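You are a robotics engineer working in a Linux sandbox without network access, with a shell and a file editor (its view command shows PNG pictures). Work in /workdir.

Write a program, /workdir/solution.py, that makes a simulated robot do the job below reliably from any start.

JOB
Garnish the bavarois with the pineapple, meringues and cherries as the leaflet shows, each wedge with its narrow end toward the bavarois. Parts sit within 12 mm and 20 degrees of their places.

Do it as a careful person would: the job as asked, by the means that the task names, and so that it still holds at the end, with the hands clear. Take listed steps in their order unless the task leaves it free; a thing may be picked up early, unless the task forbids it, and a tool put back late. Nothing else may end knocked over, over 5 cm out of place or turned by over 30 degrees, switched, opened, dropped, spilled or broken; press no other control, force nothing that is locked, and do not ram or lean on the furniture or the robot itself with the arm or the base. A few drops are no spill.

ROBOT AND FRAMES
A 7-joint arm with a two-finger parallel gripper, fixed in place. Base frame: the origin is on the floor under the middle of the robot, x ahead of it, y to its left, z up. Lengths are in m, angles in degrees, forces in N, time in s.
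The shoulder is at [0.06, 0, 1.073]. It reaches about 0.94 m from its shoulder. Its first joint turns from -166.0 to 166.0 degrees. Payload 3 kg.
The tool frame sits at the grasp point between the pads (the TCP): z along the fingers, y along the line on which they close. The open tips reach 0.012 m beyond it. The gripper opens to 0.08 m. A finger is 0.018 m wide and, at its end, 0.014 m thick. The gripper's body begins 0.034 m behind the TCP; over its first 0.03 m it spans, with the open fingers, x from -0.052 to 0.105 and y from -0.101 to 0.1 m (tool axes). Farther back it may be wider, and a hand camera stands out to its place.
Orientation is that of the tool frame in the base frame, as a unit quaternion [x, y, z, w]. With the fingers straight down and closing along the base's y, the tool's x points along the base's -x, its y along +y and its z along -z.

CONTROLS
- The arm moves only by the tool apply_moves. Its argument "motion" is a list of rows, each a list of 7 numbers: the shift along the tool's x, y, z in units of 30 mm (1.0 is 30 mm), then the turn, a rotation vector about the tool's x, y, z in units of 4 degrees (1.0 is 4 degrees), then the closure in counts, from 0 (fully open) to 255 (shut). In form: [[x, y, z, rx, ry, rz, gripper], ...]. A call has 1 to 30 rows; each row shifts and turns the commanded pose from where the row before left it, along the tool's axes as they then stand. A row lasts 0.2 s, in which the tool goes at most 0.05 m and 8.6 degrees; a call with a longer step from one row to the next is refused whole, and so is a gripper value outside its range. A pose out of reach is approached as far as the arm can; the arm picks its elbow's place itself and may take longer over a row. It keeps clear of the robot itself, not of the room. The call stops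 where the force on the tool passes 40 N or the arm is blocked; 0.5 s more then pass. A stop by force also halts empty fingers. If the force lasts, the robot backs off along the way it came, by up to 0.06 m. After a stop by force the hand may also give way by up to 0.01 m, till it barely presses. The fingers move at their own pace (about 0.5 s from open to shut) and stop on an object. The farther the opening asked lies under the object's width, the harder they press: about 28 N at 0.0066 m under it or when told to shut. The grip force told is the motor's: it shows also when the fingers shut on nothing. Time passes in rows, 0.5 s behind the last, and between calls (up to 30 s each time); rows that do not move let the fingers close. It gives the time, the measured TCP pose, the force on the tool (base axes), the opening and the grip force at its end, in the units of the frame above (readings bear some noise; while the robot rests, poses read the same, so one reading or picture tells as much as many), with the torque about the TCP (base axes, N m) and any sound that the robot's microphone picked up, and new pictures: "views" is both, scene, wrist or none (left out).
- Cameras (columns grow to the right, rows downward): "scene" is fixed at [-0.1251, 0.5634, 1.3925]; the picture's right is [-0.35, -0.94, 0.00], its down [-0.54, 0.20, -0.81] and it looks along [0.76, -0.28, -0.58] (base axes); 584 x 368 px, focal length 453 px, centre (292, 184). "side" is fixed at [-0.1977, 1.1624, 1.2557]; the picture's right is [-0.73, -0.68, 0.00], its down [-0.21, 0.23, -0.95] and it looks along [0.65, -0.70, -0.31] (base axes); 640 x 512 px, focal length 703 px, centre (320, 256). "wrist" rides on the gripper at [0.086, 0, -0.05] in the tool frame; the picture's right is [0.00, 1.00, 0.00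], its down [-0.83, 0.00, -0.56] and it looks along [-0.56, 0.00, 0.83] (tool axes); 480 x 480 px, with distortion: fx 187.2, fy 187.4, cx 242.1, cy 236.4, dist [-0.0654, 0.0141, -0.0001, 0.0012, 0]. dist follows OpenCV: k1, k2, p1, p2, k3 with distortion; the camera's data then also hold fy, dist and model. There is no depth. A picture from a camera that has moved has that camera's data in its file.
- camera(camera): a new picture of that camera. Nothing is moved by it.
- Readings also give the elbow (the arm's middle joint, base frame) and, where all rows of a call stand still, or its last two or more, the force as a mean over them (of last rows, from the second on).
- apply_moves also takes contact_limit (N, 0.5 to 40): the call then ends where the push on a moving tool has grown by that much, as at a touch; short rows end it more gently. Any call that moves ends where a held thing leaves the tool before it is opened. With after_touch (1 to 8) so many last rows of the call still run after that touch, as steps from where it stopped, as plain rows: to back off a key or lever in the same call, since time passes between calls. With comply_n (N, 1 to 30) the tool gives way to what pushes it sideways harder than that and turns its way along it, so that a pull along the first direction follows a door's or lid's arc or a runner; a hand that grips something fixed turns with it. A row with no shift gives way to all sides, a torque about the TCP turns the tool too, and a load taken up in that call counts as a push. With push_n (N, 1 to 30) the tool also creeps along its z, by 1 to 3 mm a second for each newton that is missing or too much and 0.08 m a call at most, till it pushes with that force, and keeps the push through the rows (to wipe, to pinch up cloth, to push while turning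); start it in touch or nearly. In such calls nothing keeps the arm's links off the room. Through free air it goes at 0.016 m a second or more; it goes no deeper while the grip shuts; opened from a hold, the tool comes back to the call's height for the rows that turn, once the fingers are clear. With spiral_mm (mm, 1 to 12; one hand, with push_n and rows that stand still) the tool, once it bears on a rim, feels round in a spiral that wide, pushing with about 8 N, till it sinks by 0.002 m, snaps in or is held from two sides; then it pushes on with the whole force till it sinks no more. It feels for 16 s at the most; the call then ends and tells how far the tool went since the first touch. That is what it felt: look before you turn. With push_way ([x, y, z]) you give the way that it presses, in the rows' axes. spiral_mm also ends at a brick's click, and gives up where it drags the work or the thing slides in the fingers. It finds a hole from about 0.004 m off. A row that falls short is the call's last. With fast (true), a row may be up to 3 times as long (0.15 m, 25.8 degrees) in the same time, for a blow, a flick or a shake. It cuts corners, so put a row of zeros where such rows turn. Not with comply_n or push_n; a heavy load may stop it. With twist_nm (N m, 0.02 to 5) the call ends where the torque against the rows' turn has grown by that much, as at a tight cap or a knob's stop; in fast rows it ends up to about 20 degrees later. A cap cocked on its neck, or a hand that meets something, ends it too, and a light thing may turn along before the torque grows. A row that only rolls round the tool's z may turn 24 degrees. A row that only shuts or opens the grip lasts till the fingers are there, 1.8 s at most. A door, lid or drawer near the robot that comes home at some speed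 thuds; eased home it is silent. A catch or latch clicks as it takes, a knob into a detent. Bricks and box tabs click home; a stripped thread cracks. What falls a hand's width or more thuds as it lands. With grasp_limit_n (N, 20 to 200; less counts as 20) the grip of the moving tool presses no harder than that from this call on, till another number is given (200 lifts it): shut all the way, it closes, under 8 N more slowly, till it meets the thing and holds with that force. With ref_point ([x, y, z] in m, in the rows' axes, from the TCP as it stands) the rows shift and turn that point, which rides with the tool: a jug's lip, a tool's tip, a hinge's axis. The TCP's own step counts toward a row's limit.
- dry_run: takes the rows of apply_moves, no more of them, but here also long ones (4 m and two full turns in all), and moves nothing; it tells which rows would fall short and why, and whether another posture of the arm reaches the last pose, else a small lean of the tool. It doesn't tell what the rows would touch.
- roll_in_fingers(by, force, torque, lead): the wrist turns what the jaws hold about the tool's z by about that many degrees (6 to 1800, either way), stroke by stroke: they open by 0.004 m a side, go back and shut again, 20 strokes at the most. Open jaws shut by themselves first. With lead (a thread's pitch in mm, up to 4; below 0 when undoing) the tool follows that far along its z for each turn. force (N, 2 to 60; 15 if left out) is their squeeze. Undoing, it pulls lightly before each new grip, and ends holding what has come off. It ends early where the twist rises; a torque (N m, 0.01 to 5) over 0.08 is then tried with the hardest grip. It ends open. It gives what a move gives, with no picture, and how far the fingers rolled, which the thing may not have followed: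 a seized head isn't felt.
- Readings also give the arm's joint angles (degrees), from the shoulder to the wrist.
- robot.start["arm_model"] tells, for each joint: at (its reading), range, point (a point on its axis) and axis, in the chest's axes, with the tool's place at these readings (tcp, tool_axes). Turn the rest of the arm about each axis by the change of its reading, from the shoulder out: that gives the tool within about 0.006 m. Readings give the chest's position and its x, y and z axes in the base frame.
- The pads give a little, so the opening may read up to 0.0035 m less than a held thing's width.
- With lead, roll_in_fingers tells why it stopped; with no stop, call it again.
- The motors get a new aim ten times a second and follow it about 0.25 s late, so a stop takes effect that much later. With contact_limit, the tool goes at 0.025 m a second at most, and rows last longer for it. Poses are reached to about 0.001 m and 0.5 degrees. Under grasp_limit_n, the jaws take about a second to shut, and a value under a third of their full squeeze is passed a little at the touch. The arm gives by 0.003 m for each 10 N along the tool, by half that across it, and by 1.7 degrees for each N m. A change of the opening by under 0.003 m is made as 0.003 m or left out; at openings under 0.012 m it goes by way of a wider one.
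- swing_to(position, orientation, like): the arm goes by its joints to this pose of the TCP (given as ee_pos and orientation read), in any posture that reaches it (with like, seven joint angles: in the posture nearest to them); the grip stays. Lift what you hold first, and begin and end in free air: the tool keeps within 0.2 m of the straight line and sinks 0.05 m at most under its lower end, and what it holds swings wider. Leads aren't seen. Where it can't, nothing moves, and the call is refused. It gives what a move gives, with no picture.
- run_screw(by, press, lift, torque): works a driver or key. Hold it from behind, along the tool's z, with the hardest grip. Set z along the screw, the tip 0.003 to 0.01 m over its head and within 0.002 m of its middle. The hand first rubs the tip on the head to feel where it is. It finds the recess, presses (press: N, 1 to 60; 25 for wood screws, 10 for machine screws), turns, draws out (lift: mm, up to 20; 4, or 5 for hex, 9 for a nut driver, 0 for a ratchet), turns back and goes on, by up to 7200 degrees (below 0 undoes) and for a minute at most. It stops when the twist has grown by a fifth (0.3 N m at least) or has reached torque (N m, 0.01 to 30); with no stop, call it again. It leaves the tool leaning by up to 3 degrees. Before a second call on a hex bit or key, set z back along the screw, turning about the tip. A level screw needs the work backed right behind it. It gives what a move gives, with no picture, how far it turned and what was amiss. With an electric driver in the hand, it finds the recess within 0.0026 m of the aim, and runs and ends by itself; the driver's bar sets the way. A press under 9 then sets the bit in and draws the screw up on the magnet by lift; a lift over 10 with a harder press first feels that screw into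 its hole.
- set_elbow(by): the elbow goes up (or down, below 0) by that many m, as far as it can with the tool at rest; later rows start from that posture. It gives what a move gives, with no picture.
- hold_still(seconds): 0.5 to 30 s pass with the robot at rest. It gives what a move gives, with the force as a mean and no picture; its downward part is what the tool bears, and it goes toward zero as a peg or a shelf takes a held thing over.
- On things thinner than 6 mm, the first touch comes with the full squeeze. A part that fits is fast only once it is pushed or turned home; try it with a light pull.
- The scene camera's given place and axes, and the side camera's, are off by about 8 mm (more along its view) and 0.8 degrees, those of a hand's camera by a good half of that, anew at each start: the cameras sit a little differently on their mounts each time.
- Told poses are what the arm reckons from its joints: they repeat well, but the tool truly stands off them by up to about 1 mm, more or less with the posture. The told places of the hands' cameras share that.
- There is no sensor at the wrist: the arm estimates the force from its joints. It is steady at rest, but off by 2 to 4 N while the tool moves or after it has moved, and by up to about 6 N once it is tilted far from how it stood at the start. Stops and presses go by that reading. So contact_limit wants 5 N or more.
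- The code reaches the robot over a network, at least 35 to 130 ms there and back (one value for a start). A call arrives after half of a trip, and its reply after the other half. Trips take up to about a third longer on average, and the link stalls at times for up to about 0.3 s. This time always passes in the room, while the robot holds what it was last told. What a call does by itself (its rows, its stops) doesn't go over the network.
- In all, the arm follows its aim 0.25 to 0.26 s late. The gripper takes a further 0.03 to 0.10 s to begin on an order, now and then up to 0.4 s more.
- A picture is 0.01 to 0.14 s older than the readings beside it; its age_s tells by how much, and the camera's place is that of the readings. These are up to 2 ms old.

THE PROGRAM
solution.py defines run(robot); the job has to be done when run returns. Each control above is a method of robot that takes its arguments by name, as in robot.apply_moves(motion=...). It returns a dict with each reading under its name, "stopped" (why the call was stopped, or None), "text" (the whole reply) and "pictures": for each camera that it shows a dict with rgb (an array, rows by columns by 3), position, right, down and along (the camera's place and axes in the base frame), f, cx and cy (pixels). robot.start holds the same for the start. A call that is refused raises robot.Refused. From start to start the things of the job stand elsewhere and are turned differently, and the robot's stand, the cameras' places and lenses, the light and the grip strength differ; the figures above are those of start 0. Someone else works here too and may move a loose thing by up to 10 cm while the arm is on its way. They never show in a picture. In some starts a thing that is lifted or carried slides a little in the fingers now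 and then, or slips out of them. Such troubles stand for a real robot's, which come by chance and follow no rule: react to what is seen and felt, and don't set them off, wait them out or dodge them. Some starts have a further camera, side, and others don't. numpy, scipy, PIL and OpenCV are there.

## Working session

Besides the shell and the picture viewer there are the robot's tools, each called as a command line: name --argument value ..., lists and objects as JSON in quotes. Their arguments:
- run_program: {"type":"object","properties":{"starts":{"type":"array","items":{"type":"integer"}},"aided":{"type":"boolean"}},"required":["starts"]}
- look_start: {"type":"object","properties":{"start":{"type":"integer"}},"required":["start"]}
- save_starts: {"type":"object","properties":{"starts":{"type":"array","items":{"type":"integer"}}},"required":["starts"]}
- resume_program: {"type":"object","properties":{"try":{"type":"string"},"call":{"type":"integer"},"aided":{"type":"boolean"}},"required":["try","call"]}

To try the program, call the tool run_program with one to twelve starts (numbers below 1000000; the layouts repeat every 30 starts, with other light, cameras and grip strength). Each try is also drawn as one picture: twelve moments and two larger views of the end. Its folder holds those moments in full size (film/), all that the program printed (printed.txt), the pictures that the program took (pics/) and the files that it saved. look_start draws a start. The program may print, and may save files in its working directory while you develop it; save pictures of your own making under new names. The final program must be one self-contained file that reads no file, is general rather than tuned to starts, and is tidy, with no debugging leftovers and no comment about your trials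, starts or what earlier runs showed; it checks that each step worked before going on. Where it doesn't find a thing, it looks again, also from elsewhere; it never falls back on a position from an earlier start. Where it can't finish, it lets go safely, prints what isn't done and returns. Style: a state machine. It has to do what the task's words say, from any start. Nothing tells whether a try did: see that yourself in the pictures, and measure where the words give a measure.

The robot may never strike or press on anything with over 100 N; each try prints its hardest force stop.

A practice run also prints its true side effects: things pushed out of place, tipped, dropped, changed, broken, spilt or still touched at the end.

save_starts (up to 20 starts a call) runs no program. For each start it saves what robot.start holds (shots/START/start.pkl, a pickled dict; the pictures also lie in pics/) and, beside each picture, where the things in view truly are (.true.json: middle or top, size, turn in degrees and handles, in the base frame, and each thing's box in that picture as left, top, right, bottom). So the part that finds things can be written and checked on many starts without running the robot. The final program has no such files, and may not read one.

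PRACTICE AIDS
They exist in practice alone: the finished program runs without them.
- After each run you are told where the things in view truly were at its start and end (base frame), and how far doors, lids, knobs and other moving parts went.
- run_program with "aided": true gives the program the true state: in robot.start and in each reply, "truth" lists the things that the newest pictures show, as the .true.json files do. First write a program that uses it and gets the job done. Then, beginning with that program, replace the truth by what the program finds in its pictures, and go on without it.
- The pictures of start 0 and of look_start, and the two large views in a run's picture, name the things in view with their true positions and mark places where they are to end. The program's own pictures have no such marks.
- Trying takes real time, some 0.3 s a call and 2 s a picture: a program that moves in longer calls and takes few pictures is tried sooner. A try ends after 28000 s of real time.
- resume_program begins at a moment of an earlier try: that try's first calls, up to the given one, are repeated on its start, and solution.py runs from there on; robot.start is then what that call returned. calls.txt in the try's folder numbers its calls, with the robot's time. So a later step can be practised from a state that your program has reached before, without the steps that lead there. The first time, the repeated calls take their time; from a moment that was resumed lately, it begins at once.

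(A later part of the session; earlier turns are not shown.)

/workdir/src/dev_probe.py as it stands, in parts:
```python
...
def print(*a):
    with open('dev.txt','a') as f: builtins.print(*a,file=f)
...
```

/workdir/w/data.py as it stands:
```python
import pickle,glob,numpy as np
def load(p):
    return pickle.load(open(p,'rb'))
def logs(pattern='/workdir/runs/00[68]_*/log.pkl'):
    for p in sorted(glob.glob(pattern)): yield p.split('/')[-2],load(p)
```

```bash
cd /workdir && for d in runs/02[3456]_*; do echo "== $d $(head -1 $d/dev.txt) :: $(cat $d/printed.txt | tr '\n' ' ' | cut -c1-200)"; grep ^mer $d/dev.txt | cut -c1-230 | head -4; done; cat w/pin.py
```

```text
== runs/023_start119 meringue2 rep 0 full 31.8 lean 20 gap 3.0 rel 32 ask 23.6 mode limit | 25.2 9.2 1.8 then 25.2 9.5 | yaw 0 up 13 tilt 0  :: 
meringue2 rep 0 full 31.8 lean 20 gap 3.0 rel 32 ask 23.6 mode limit | 25.2 9.2 1.8 then 25.2 9.5 | yaw 0 up 13 tilt 0 
meringue2 rep 1 full 31.8 lean 20 gap 3.0 rel 11 ask 23.6 mode limit | 25.5 8.4 1.5 then 25.5 8.4 | yaw 0 up 12 tilt 0 
meringue5 rep 0 full 31.8 lean 20 gap 3.0 rel 28 ask 23.6 mode ramp | 25.2 8.4 2.0 then 25.2 7.7 | yaw -1 up 12 tilt 0 
meringue5 rep 1 full 31.8 lean 20 gap 3.0 rel 30 ask 23.6 mode ramp | 24.8 8.1 2.2 then 24.8 7.2 | yaw 0 up 12 tilt 0 
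== runs/023_start122 meringue2 rep 0 full 17.3 lean 20 gap 3.0 rel 338 ask 23.6 mode slow | 25.7 8.3 2.6 then 25.7 8.4 | yaw 0 up 13 tilt 0  :: 
meringue2 rep 0 full 17.3 lean 20 gap 3.0 rel 338 ask 23.6 mode slow | 25.7 8.3 2.6 then 25.7 8.4 | yaw 0 up 13 tilt 0 
meringue2 rep 1 full 17.3 lean 20 gap 3.0 rel 310 ask 23.6 mode slow | 25.5 9.0 2.7 then 25.5 8.5 | yaw 0 up 12 tilt 0 
meringue5 rep 0 full 17.3 lean 20 gap 3.0 rel 305 ask 23.6 mode ramp | 25.3 6.7 2.6 then 25.3 6.5 | yaw 0 up 12 tilt 0 
meringue5 rep 1 full 17.3 lean 20 gap 3.0 rel 319 ask 23.6 mode ramp | 24.8 7.5 2.2 then 24.8 7.3 | yaw 0 up 12 tilt 0 
== runs/023_start20 meringue5 rep 0 full 30.9 lean 20 gap 3.0 rel 48 ask 23.6 mode slow | 24.5 11.0 2.2 then 24.3 6.5 | yaw 0 up 12 tilt 1  :: 
meringue5 rep 0 full 30.9 lean 20 gap 3.0 rel 48 ask 23.6 mode slow | 24.5 11.0 2.2 then 24.3 6.5 | yaw 0 up 12 tilt 1 
meringue5 rep 1 full 30.9 lean 20 gap 3.0 rel 51 ask 23.6 mode slow | 24.5 4.9 2.4 then 24.5 5.7 | yaw 1 up 13 tilt 1 
meringue8 rep 0 full 30.9 lean 20 gap 3.0 rel 42 ask 23.6 mode limit | 24.5 15.0 1.4 then 24.3 6.9 | yaw 0 up 12 tilt 0 
meringue8 rep 1 full 30.9 lean 20 gap 3.0 rel 47 ask 23.6 mode limit | 24.8 5.7 1.5 then 24.8 6.3 | yaw 0 up 12 tilt 0 
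== runs/023_start29 meringue2 rep 0 full 31.1 lean 20 gap 3.0 rel 15 ask 23.6 mode plain | 25.0 9.6 1.2 then 25.0 9.6 | yaw 0 up 12 tilt 0  :: 
meringue2 rep 0 full 31.1 lean 20 gap 3.0 rel 15 ask 23.6 mode plain | 25.0 9.6 1.2 then 25.0 9.6 | yaw 0 up 12 tilt 0 
meringue2 rep 1 full 31.1 lean 20 gap 3.0 rel 15 ask 23.6 mode plain | 18.6 19.2 1.6 then 23.8 0.0 | yaw 0 up 0 tilt 0 STOP
meringue5 rep 0 full 31.1 lean 20 gap 3.0 rel 316 ask 23.6 mode limit | 24.4 8.5 1.6 then 24.4 8.6 | yaw 0 up 12 tilt 0 
meringue5 rep 1 full 31.1 lean 20 gap 3.0 rel 39 ask 23.6 mode limit | 24.4 8.3 1.8 then 24.4 8.2 | yaw 1 up 12 tilt 0 
== runs/023_start32 meringue2 rep 0 full 34.0 lean 20 gap 3.0 rel 314 ask 23.6 mode ramp | 23.0 6.7 2.1 then 23.0 7.2 | yaw -1 up 13 tilt 0  :: 
meringue2 rep 0 full 34.0 lean 20 gap 3.0 rel 314 ask 23.6 mode ramp | 23.0 6.7 2.1 then 23.0 7.2 | yaw -1 up 13 tilt 0 
meringue2 rep 1 full 34.0 lean 20 gap 3.0 rel 332 ask 23.6 mode ramp | 23.9 0.0 2.5 then 23.9 0.0 | yaw 1 up 0 tilt 0 
meringue5 rep 0 full 34.0 lean 20 gap 3.0 rel 270 ask 23.6 mode limit | 24.6 11.3 1.5 then 24.6 11.1 | yaw 0 up 13 tilt 0 
meringue5 rep 1 full 34.0 lean 20 gap 3.0 rel 135 ask 23.6 mode limit | 24.6 9.8 1.9 then 24.6 10.5 | yaw 0 up 12 tilt 0 
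== runs/023_start34 meringue5 rep 0 full 27.0 lean 20 gap 3.0 rel 48 ask 23.6 mode slow | 25.6 10.9 2.3 then 25.6 10.2 | yaw 1 up 13 tilt 2  :: 
meringue5 rep 0 full 27.0 lean 20 gap 3.0 rel 48 ask 23.6 mode slow | 25.6 10.9 2.3 then 25.6 10.2 | yaw 1 up 13 tilt 2 
meringue 5 touch
meringue8 rep 0 full 27.0 lean 20 gap 3.0 rel 28 ask 23.6 mode ramp | 25.6 9.1 2.0 then 25.6 8.5 | yaw -1 up 13 tilt 1 
meringue8 rep 1 full 27.0 lean 20 gap 3.0 rel 26 ask 23.6 mode ramp | 25.8 8.1 2.1 then 25.8 8.1 | yaw -1 up 13 tilt 0 
== runs/023_start62 meringue2 rep 0 full 33.7 lean 20 gap 3.0 rel 176 ask 23.6 mode slow | 25.2 10.7 2.3 then 25.2 10.4 | yaw 0 up 13 tilt 2  :: 
meringue2 rep 0 full 33.7 lean 20 gap 3.0 rel 176 ask 23.6 mode slow | 25.2 10.7 2.3 then 25.2 10.4 | yaw 0 up 13 tilt 2 
meringue2 rep 1 full 33.7 lean 20 gap 3.0 rel 339 ask 23.6 mode slow | 25.4 9.8 2.3 then 25.4 9.9 | yaw 0 up 13 tilt 0 
meringue5 rep 0 full 33.7 lean 20 gap 3.0 rel 151 ask 23.6 mode limit | 25.2 9.2 1.9 then 25.2 9.3 | yaw 0 up 12 tilt 0 
meringue5 rep 1 full 33.7 lean 20 gap 3.0 rel 325 ask 23.6 mode limit | 25.0 6.9 1.8 then 25.0 7.5 | yaw 0 up 12 tilt 0 
== runs/023_start64 meringue2 rep 0 full 20.3 lean 20 gap 3.0 rel 48 ask 23.6 mode slow | 26.2 7.1 2.3 then 26.2 6.8 | yaw 0 up 13 tilt 1  :: 
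meringue2 rep 0 full 20.3 lean 20 gap 3.0 rel 48 ask 23.6 mode slow | 26.2 7.1 2.3 then 26.2 6.8 | yaw 0 up 13 tilt 1 
meringue2 rep 1 full 20.3 lean 20 gap 3.0 rel 45 ask 23.6 mode slow | 26.2 7.2 2.3 then 26.2 7.2 | yaw 0 up 13 tilt 1 
meringue5 rep 0 full 20.3 lean 20 gap 3.0 rel 7 ask 23.6 mode limit | 25.9 7.3 1.4 then 25.9 7.1 | yaw 1 up 12 tilt 0 
meringue5 rep 1 full 20.3 lean 20 gap 3.0 rel 332 ask 23.6 mode limit | 26.2 7.8 1.3 then 25.9 6.9 | yaw 1 up 12 tilt 0 
== runs/023_start89 meringue2 rep 0 full 16.6 lean 20 gap 3.0 rel 43 ask 23.6 mode plain | 25.1 9.1 1.4 then 25.1 9.5 | yaw 1 up 13 tilt 0  :: 
meringue2 rep 0 full 16.6 lean 20 gap 3.0 rel 43 ask 23.6 mode plain | 25.1 9.1 1.4 then 25.1 9.5 | yaw 1 up 13 tilt 0 
meringue2 rep 1 full 16.6 lean 20 gap 3.0 rel 10 ask 23.6 mode plain | 25.1 7.7 1.9 then 25.1 8.6 | yaw 0 up 13 tilt 1 
meringue5 rep 0 full 16.6 lean 20 gap 3.0 rel 337 ask 23.6 mode ramp | 24.4 5.2 2.7 then 24.8 5.1 | yaw 0 up 10 tilt 0 
meringue5 rep 1 full 16.6 lean 20 gap 3.0 rel 48 ask 23.6 mode ramp | 24.8 6.3 2.2 then 24.8 5.6 | yaw 0 up 12 tilt 0 
== runs/023_start92 meringue2 rep 0 full 18.7 lean 20 gap 3.0 rel 318 ask 23.6 mode limit | 25.2 10.2 1.4 then 24.8 6.7 | yaw -1 up 12 tilt 0  :: 
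meringue2 rep 0 full 18.7 lean 20 gap 3.0 rel 318 ask 23.6 mode limit | 25.2 10.2 1.4 then 24.8 6.7 | yaw -1 up 12 tilt 0 
meringue2 rep 1 full 18.7 lean 20 gap 3.0 rel 34 ask 23.6 mode limit | 25.5 8.6 1.5 then 25.5 8.8 | yaw -1 up 13 tilt 0 
meringue5 rep 0 full 18.7 lean 20 gap 3.0 rel 299 ask 23.6 mode plain | 25.5 9.1 1.3 then 25.5 8.9 | yaw 0 up 12 tilt 0 
meringue 5 touch
== runs/024_start20 meringue5 rep 0 full 30.9 lean 20 gap 3.0 rel 26 ask 23.6 mode limit | 24.8 8.8 1.6 then 24.8 9.1 | yaw 0 up 12 tilt 0  :: 
meringue5 rep 0 full 30.9 lean 20 gap 3.0 rel 26 ask 23.6 mode limit | 24.8 8.8 1.6 then 24.8 9.1 | yaw 0 up 12 tilt 0 
meringue5 rep 1 full 30.9 lean 20 gap 3.0 rel 60 ask 23.6 mode limit | 23.8 14.3 1.5 then 29.3 0.0 | yaw 0 up 0 tilt 0 
meringue8 rep 0 full 30.9 lean 20 gap 3.0 rel 23 ask 24.2 mode limit | 25.0 6.4 2.3 then 25.0 6.5 | yaw 0 up 13 tilt 0 
meringue8 rep 1 full 30.9 lean 20 gap 3.0 rel 37 ask 24.2 mode limit | 24.8 3.2 1.4 then 24.8 2.8 | yaw 1 up 13 tilt 0 
== runs/024_start29 meringue2 rep 0 full 31.1 lean 20 gap 3.0 rel 47 ask 24.2 mode limit | 24.8 15.0 1.3 then 24.6 0.2 | yaw 0 up 1 tilt 0  :: 
meringue2 rep 0 full 31.1 lean 20 gap 3.0 rel 47 ask 24.2 mode limit | 24.8 15.0 1.3 then 24.6 0.2 | yaw 0 up 1 tilt 0 
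meringue5 rep 0 full 31.1 lean 20 gap 3.0 rel 350 ask 23.0 mode limit | 24.4 8.1 1.8 then 24.4 8.4 | yaw 0 up 13 tilt 0 
meringue5 rep 1 full 31.1 lean 20 gap 3.0 rel 342 ask 23.0 mode limit | 24.6 8.5 1.6 then 24.6 8.7 | yaw 0 up 12 tilt 0 
meringue5 rep 2 full 31.1 lean 20 gap 3.0 rel 330 ask 23.0 mode limit | 24.1 6.3 1.8 then 24.1 6.8 | yaw 0 up 13 tilt 0 
== runs/024_start32 meringue2 rep 0 full 34.0 lean 20 gap 3.0 rel 297 ask 23.6 mode limit | 24.6 10.9 1.7 then 24.6 11.4 | yaw 1 up 13 tilt 1  :: 
meringue2 rep 0 full 34.0 lean 20 gap 3.0 rel 297 ask 23.6 mode limit | 24.6 10.9 1.7 then 24.6 11.4 | yaw 1 up 13 tilt 1 
meringue2 rep 1 full 34.0 lean 20 gap 3.0 rel 296 ask 23.6 mode limit | 23.5 1.8 2.0 then 23.7 0.1 | yaw 0 up 0 tilt 1 STOP
meringue5 rep 0 full 34.0 lean 20 gap 3.0 rel 269 ask 23.0 mode limit | 23.2 3.1 2.2 then 23.2 2.9 | yaw 0 up 13 tilt 0 STOP
meringue5 rep 1 full 34.0 lean 20 gap 3.0 rel 281 ask 23.0 mode limit | 23.2 0.1 2.2 then 23.2 0.0 | yaw 1 up 0 tilt 0 
== runs/024_start4 meringue2 rep 2 full 33.4 lean 20 gap 3.0 rel 43 ask 24.8 mode limit | 26.3 6.1 1.6 then 26.3 5.9 | yaw 2 up 13 tilt 1  :: 
meringue2 rep 2 full 33.4 lean 20 gap 3.0 rel 43 ask 24.8 mode limit | 26.3 6.1 1.6 then 26.3 5.9 | yaw 2 up 13 tilt 1 
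meringue5 rep 0 full 33.4 lean 20 gap 3.0 rel 337 ask 24.2 mode limit | 25.2 9.3 1.6 then 25.2 9.6 | yaw 1 up 12 tilt 0 
meringue5 rep 1 full 33.4 lean 20 gap 3.0 rel 40 ask 24.2 mode limit | 24.9 16.9 1.6 then 24.4 0.0 | yaw 0 up 5 tilt 8 
meringue8 rep 0 full 33.4 lean 20 gap 3.0 rel 356 ask 23.6 mode limit | 24.9 9.3 1.6 then 24.9 9.6 | yaw 0 up 12 tilt 1 
== runs/024_start62 meringue2 rep 0 full 33.7 lean 20 gap 3.0 rel 301 ask 23.0 mode limit | 24.7 11.4 1.9 then 24.7 11.2 | yaw 0 up 12 tilt 0  :: 
meringue2 rep 0 full 33.7 lean 20 gap 3.0 rel 301 ask 23.0 mode limit | 24.7 11.4 1.9 then 24.7 11.2 | yaw 0 up 12 tilt 0 
meringue2 rep 1 full 33.7 lean 20 gap 3.0 rel 320 ask 23.0 mode limit | 24.7 7.9 2.0 then 24.7 7.7 | yaw -1 up 12 tilt 0 
meringue2 rep 2 full 33.7 lean 20 gap 3.0 rel 311 ask 23.0 mode limit | 24.7 11.0 1.6 then 24.7 10.9 | yaw 0 up 13 tilt 0 
meringue5 rep 0 full 33.7 lean 20 gap 3.0 rel 301 ask 23.6 mode limit | 25.2 9.1 1.8 then 25.2 9.1 | yaw 0 up 13 tilt 0 
== runs/024_start89 meringue2 rep 0 full 16.6 lean 20 gap 3.0 rel 50 ask 23.6 mode limit | 25.1 8.5 1.9 then 25.1 8.7 | yaw 1 up 12 tilt 0  :: 
meringue2 rep 0 full 16.6 lean 20 gap 3.0 rel 50 ask 23.6 mode limit | 25.1 8.5 1.9 then 25.1 8.7 | yaw 1 up 12 tilt 0 
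meringue2 rep 1 full 16.6 lean 20 gap 3.0 rel 36 ask 23.6 mode limit | 24.8 4.3 1.4 then 24.8 3.9 | yaw 0 up 12 tilt 0 
meringue2 rep 2 full 16.6 lean 20 gap 3.0 rel 24 ask 23.6 mode limit | 25.1 8.2 1.3 then 25.1 8.3 | yaw 0 up 13 tilt 0 
meringue5 rep 0 full 16.6 lean 20 gap 3.0 rel 326 ask 23.0 mode limit | 24.4 9.9 1.4 then 24.1 7.6 | yaw 1 up 13 tilt 0 
== runs/025_start20 full 30.9 :: 
== runs/025_start29 full 31.1 :: 
== runs/025_start32 full 34.0 :: 
== runs/025_start33 full 17.4 :: 
== runs/026_start20 full 30.9 :: 
mer 1 27.0:27.0/1.9^31(1.9) 26.7:27.0/2.5^29(2.3) 26.7:26.7/2.0^29(2.8)
mer 2 26.7:26.7/2.2^31(2.3) 26.7:26.7/2.4^31(2.5) 27.3:27.0/1.5^30(1.2)
mer 3 26.7:27.0/2.5^30(2.1) 26.7:27.0/2.1^31(2.8) 27.3:27.0/1.3^30(1.4)
== runs/026_start22 full 19.4 :: 
mer 0 26.7:26.9/1.5^30(1.8) 26.4:26.9/1.6^30(1.4) 26.4:26.6/1.3^31(1.9)
mer 1 26.4:26.9/1.7^29(1.6) 26.4:26.6/1.6^30(1.6) 26.4:26.6/2.2^31(1.9)
mer 2 26.4:26.6/1.5^30(1.4) 26.4:26.6/1.5^31(1.4) 26.4:26.2/1.3^29(1.9)
mer 3 26.4:26.6/2.2^31(1.9) 26.4:26.6/1.9^29(1.5) 26.4:26.6/1.6^31(1.4)
== runs/026_start29 full 31.1 :: 
mer 0 26.7:26.6/1.1^30(1.2) 27.0:26.8/1.1^29(0.7) 26.4:26.4/2.2^31(2.0)
mer 1 26.7:26.8/1.5^30(2.0) 26.7:26.7/2.1^31(2.2) 21.6:21.9/2.4^28(2.0)
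mer 2 26.4:26.6/2.1^31(2.2) 26.4:26.6/2.7^29(2.2) 26.4:25.6/6.9^29(7.3)
mer 3 27.3:27.4/2.2^30(2.2) 27.6:27.8/1.2^29(0.9) 27.3:27.4/2.1^31(2.3)
== runs/026_start32 full 34.0 :: 
mer 0 27.3:27.6/2.1^31(1.6) 27.9:27.6/1.3^29(0.7) 27.3:27.4/2.0^30(2.6)
mer 1 27.0:27.4/2.7^31(1.7) 27.6:27.6/1.3^30(1.4) 27.3:27.4/2.0^29(2.3)
mer 2 26.7:26.9/1.7^31(2.1) 26.7:26.7/2.3^29(2.5) 27.0:26.9/1.4^31(1.5)
mer 3 26.4:26.7/2.1^30(1.7) 26.4:26.5/2.1^29(2.4) 27.0:26.9/1.9^30(1.2)
== runs/026_start33 full 17.4 :: 
mer 0 26.7:26.7/1.7^29(1.4) 26.4:26.7/1.9^30(1.2) 26.4:26.7/1.6^30(1.2)
mer 1 27.3:27.6/1.7^30(1.4) 27.3:27.6/1.3^30(1.6) 27.9:27.9/1.1^29(0.6)
mer 2 26.7:27.0/1.9^30(1.3) 26.7:27.0/1.7^30(0.5) 26.4:26.7/1.8^30(1.5)
mer 3 27.3:27.6/1.3^31(1.4) 27.0:27.3/1.4^29(1.8) 27.3:27.0/4.9^31(4.7)
== runs/026_start4 full 33.4 :: 
mer 0 27.0:26.9/1.2^30(1.4) 26.7:26.6/2.5^31(2.1) 26.7:25.8/6.8^29(6.8)
mer 1 26.7:26.0/7.4^31(7.7) 26.7:26.9/2.3^30(2.1) 27.3:27.2/1.5^31(0.8)
mer 2 26.4:26.3/1.3^29(1.5) 26.0:26.3/2.4^30(2.3) 26.0:26.3/2.0^30(2.4)
mer 3 27.6:27.4/1.3^30(1.6) 27.3:27.4/2.1^31(2.0) 27.0:27.4/2.1^31(2.5)
== runs/026_start62 full 33.7 :: 
mer 0 27.3:27.4/2.0^31(1.3) 27.9:27.6/1.7^31(1.1) 27.3:27.4/2.0^29(2.6)
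mer 1 27.6:27.6/1.4^30(1.0) 27.3:27.4/2.6^31(2.8) 27.6:27.6/1.2^30(1.5)
mer 2 27.0:26.9/1.5^30(2.1) 26.7:26.9/2.3^30(2.5) 26.7:26.9/2.0S^30(2.4)
mer 3 26.4:26.6/3.0^30(2.6) 26.4:26.4/2.3^30(2.0) 27.0:26.9/1.6^31(0.8)
== runs/026_start89 full 16.6 :: 
mer 0 27.0:26.7/1.1^30(0.4) 26.4:26.7/1.2^30(1.9) 26.4:26.4/2.0^31(1.5)
mer 1 27.0:27.1/1.6^30(1.1) 26.7:27.1/1.3^29(0.8) 26.7:26.1/5.0^31(4.9)
mer 2 26.7:26.7/1.1^30(1.0) 26.4:26.7/2.0^29(1.1) 26.4:26.7/1.5^29(1.7)
mer 3 27.3:27.7/1.6^31(2.2) 27.3:27.4/2.3^31(2.0) 27.3:27.4/1.3^31(1.2)
import sys,glob,re
for d in sorted(glob.glob('/workdir/runs/%s*'%sys.argv[1])):
    o={}; full=''
    for l in open(d+'/dev.txt'):
        m=re.search(r'(\w+?\d+) rep (\d) full (\S+).* ask (\S+) mode (\S+) \| (\S+) (\S+) (\S+) then (\S+) (\S+) \|.*up (\S+) tilt \d+ ?(\w*)',l)
        if m: full=m[3]; o.setdefault((m[5],m[4],m[1][-2:]),[]).append('%s/%s %ss%s'%(m[9],m[10],m[8],' X' if float(m[10])<1 or m[12] else ''))
    print(d.split('_')[-1][5:],'F',full,' | '.join('%s %s #%s: %s'%(*k,', '.join(v)) for k,v in sorted(o.items())))
```

```bash
cd /workdir && sed -n 84,92p runs/030_start18/calls.txt | cut -c1-250; cat > /tmp/l.py <<'E'
import sys; sys.path.insert(0,'/workdir/w')
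from data import *
for name,L in list(logs('/workdir/runs/027_*/log.pkl'))+list(logs('/workdir/runs/030_*/log.pkl')):
    i=0
    while i<len(L):
        if L[i][0]=='grasp' and L[i-1][0]!='grasp':
            j=i
            while L[j][0]=='grasp': j+=1
            seq=[L[k][1] for k in range(i,j)]
            if len(seq)>3:
                s=' '.join('%.1f/%.1f%s'%(1000*r['opening'],r['grasp_force'],'L' if r['clock']-q['clock']>2.5 else '') for q,r in zip(seq[1:-1:2],seq[2:-1:2]))
                k=j
                while L[k][0]=='carry': k+=1
                print(name[4:],s,'| lift %.1f carry %.1f'%(seq[-1]['grasp_force'],L[k-1][1]['grasp_force']))
            i=j
        i+=1
E
python3 /tmp/l.py
```

```text
84 152.0 s apply_moves
85 152.9 s apply_moves
86 153.7 s apply_moves
87 154.6 s apply_moves
88 155.6 s apply_moves
89 156.7 s apply_moves
90 157.7 s apply_moves
91 158.6 s apply_moves
92 164.2 s apply_moves
start10 28.1/0.0 28.1/0.1 27.4/1.8 | lift 1.5 carry 0.1
start10 28.4/0.0 27.4/0.0 27.4/0.0 27.4/0.2 26.4/0.6 26.7/0.6 26.7/0.2 26.7/0.1L 26.4/1.9 | lift 2.5 carry 0.1
start10 28.4/0.1 27.4/0.5 27.7/0.9 27.7/0.1 27.7/0.2 27.1/1.5 | lift 2.0 carry 0.1
start10 28.1/0.1 27.7/2.0 | lift 0.9 carry 0.0
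start11 28.5/0.1 27.5/0.3 27.5/0.2L 27.0/2.2 | lift 2.0 carry 0.0
start11 28.2/0.0 28.2/0.1 27.0/0.1 27.0/0.1 27.0/0.1 26.6/1.5 | lift 1.7 carry 0.0
start11 27.5/0.0 27.5/0.0 27.5/0.1 27.5/0.0 26.6/0.3 26.7/0.1 26.2/2.0 | lift 2.0 carry 0.1
start11 28.3/0.1 27.4/0.2 27.4/0.1 27.4/0.1 26.6/1.1 | lift 1.6 carry 0.1
start12 27.8/0.6 27.9/0.2 27.9/0.1L 27.5/1.9 | lift 1.3 carry 0.0
start12 27.5/0.2 27.5/0.2 27.5/0.0 26.7/0.6 26.8/0.1 26.9/0.1 26.4/1.8 | lift 1.9 carry 0.1
start12 27.4/0.1 27.4/0.0 27.4/0.1 27.4/0.1 26.6/0.2 26.7/0.3 26.3/2.4 | lift 2.0 carry 0.1
start12 28.3/0.1 27.3/0.1 27.3/0.1 27.3/0.1 26.7/1.2 | lift 0.9 carry 0.0
start5 27.6/1.0 27.6/0.4 28.0/0.1L 27.3/2.0 | lift 2.2 carry 0.0
start5 28.3/0.0 27.3/0.0 27.3/0.2 27.3/0.0 26.6/1.0 26.6/1.0 26.6/0.1 26.6/0.1L 26.2/2.5 | lift 2.6 carry 0.0
start5 28.3/0.2 27.3/0.0 27.3/0.0 27.3/0.1 26.6/1.4 | lift 1.9 carry 0.0
start5 27.6/0.4 28.0/0.3L 27.3/1.6 | lift 1.8 carry 0.0
start6 27.6/0.1 27.6/0.1 27.6/0.1 26.7/0.1 26.7/0.1 26.7/0.2 26.2/1.2 | lift 2.0 carry 0.0
start6 28.3/0.1 27.6/1.8 | lift 1.4 carry 0.0
start6 27.8/0.7 27.8/0.1 27.8/0.1L 27.6/1.5 | lift 1.5 carry 0.1
start6 27.6/0.0 27.6/0.1 27.6/0.0 26.7/0.5 26.9/0.3 26.9/0.0 26.9/0.1 26.5/1.8 | lift 1.7 carry 0.1
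start7 24.2/13.9 | lift 13.8 carry 0.1
start8 28.1/0.2 28.1/0.0 27.5/1.1 | lift 1.4 carry 0.0
start8 27.9/0.7 27.9/0.3 28.1/0.1L 27.5/2.0 | lift 2.3 carry 0.0
start8 27.7/0.7 27.9/0.5 27.9/0.4 28.1/0.0 27.5/2.3 | lift 1.6 carry 0.0
start8 27.7/0.5 27.9/0.2 27.9/0.5L 27.9/0.1L 27.4/1.9 | lift 2.3 carry 0.1
start9 27.9/0.2 27.9/0.3L 27.3/2.6 | lift 2.1 carry 0.1
start9 28.3/0.0 27.3/0.1 27.3/0.1 27.3/0.0 26.6/0.3 26.6/0.2L 26.2/3.2 | lift 2.2 carry 0.1
start9 28.1/0.1 27.4/1.0 27.7/0.6 27.7/0.5 | lift 0.5 carry 0.1
start9 27.9/0.0 27.9/0.3L 27.4/1.6 | lift 2.2 carry 0.1
start13 28.1/0.1 28.1/0.2 27.1/0.4 27.4/0.3 26.7/1.6 | lift 2.6 carry 0.1
start13 28.1/0.6 28.1/0.6 28.1/0.1 28.1/0.1L 27.4/1.8 | lift 2.2 carry 0.0
start13 27.7/1.0 27.7/0.0 28.1/0.2 27.4/2.7 | lift 2.6 carry 0.0
start13 28.4/0.0 27.4/0.0 27.4/0.1 27.4/0.1 26.7/1.2 | lift 0.7 carry 0.1
start14 28.1/0.1 28.1/0.1 27.1/0.5 27.1/0.3 27.1/0.1 27.1/0.0 26.7/1.2 | lift 1.3 carry 0.1
start14 27.7/0.1 27.7/0.2 27.7/0.1 27.3/1.3 | lift 1.6 carry 0.0
start14 28.3/0.2 27.3/0.0 27.3/0.1 27.3/0.0 26.6/1.3 | lift 0.7 carry 0.1
start14 27.6/0.1 27.6/0.0 27.6/0.0 27.1/0.4 26.3/4.2 | lift 4.5 carry 0.1
start16 28.1/0.1 27.4/1.9 | lift 1.1 carry 0.0
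start16 28.3/0.1 27.4/0.3 27.4/0.3 27.6/0.0 26.9/1.6 | lift 2.3 carry 0.0
start16 27.9/0.2 27.9/0.0 27.2/1.0 27.4/1.0 27.4/0.6 | lift 0.6 carry 0.1
start16 27.4/0.1 27.4/0.1 27.4/0.0 27.4/0.1 26.8/1.5 | lift 1.5 carry 0.1
start17 27.8/1.0 27.8/0.4 27.8/0.1L 27.4/2.2 | lift 2.3 carry 0.1
start17 27.4/0.1 27.4/0.0 27.4/0.0 27.4/0.0 26.6/1.4 | lift 0.7 carry 0.1
start17 27.7/0.0 27.7/0.0 27.7/0.0 26.6/0.0 26.6/0.1 26.6/0.2 26.2/2.3 | lift 1.2 carry 0.0
start17 28.2/0.0 27.4/0.3 27.4/0.1 27.5/0.5L 26.2/7.3 | lift 6.7 carry 0.1
start18 27.8/0.0 27.8/0.0 27.8/0.0 27.1/0.7 27.3/0.5L 27.4/0.6L | lift 0.2 carry 0.1
start18 27.8/0.4 27.9/0.3L 27.4/1.9 | lift 1.8 carry 0.0
start18 28.3/0.0 27.4/0.0 27.4/0.1 27.4/0.0 26.8/1.5 | lift 1.5 carry 0.0
start18 27.8/0.0 27.8/0.1L 27.4/1.7 | lift 1.5 carry 0.0
start19 28.1/0.0 27.6/1.1 | lift 0.9 carry 0.1
start19 27.6/0.1 27.6/0.1 27.6/0.1 27.2/1.3 | lift 2.0 carry 0.0
start19 28.2/0.0 27.3/0.0 27.3/0.2 27.3/0.1 26.8/1.3 | lift 0.6 carry 0.0
start19 27.8/0.1 27.8/0.0 26.8/0.1 26.8/0.0 26.8/0.1 26.8/0.0 26.4/1.2 | lift 1.7 carry 0.0
start21 27.7/0.1 27.7/0.1 27.7/0.1 27.1/1.1 | lift 0.9 carry 0.1
start21 27.9/0.0 27.9/0.0 26.9/0.0 26.9/0.1 26.9/0.0 26.5/1.9 | lift 1.2 carry 0.0
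start21 28.3/0.0 27.3/0.1 27.3/0.1 27.3/0.0 26.9/1.1 | lift 1.3 carry 0.1
start21 27.9/0.3 27.9/0.1 27.3/1.9 | lift 1.8 carry 0.0
start7 28.2/0.1 27.6/0.7 27.9/0.6L 27.9/0.4 27.6/1.3 | lift 1.4 carry 0.1
start7 27.6/0.0 27.6/0.1 27.6/0.2 27.0/1.6 | lift 1.1 carry 0.1
start7 27.9/0.1 27.9/0.1 27.3/0.9 27.6/0.5L 27.6/0.6 | lift 0.1 carry 0.0
start7 27.6/0.1 27.6/0.1 27.6/0.1 27.0/1.3 | lift 0.9 carry 0.1
start7 28.2/0.0 27.6/0.6 27.9/0.0 27.0/5.4 | lift 4.9 carry 0.0
```

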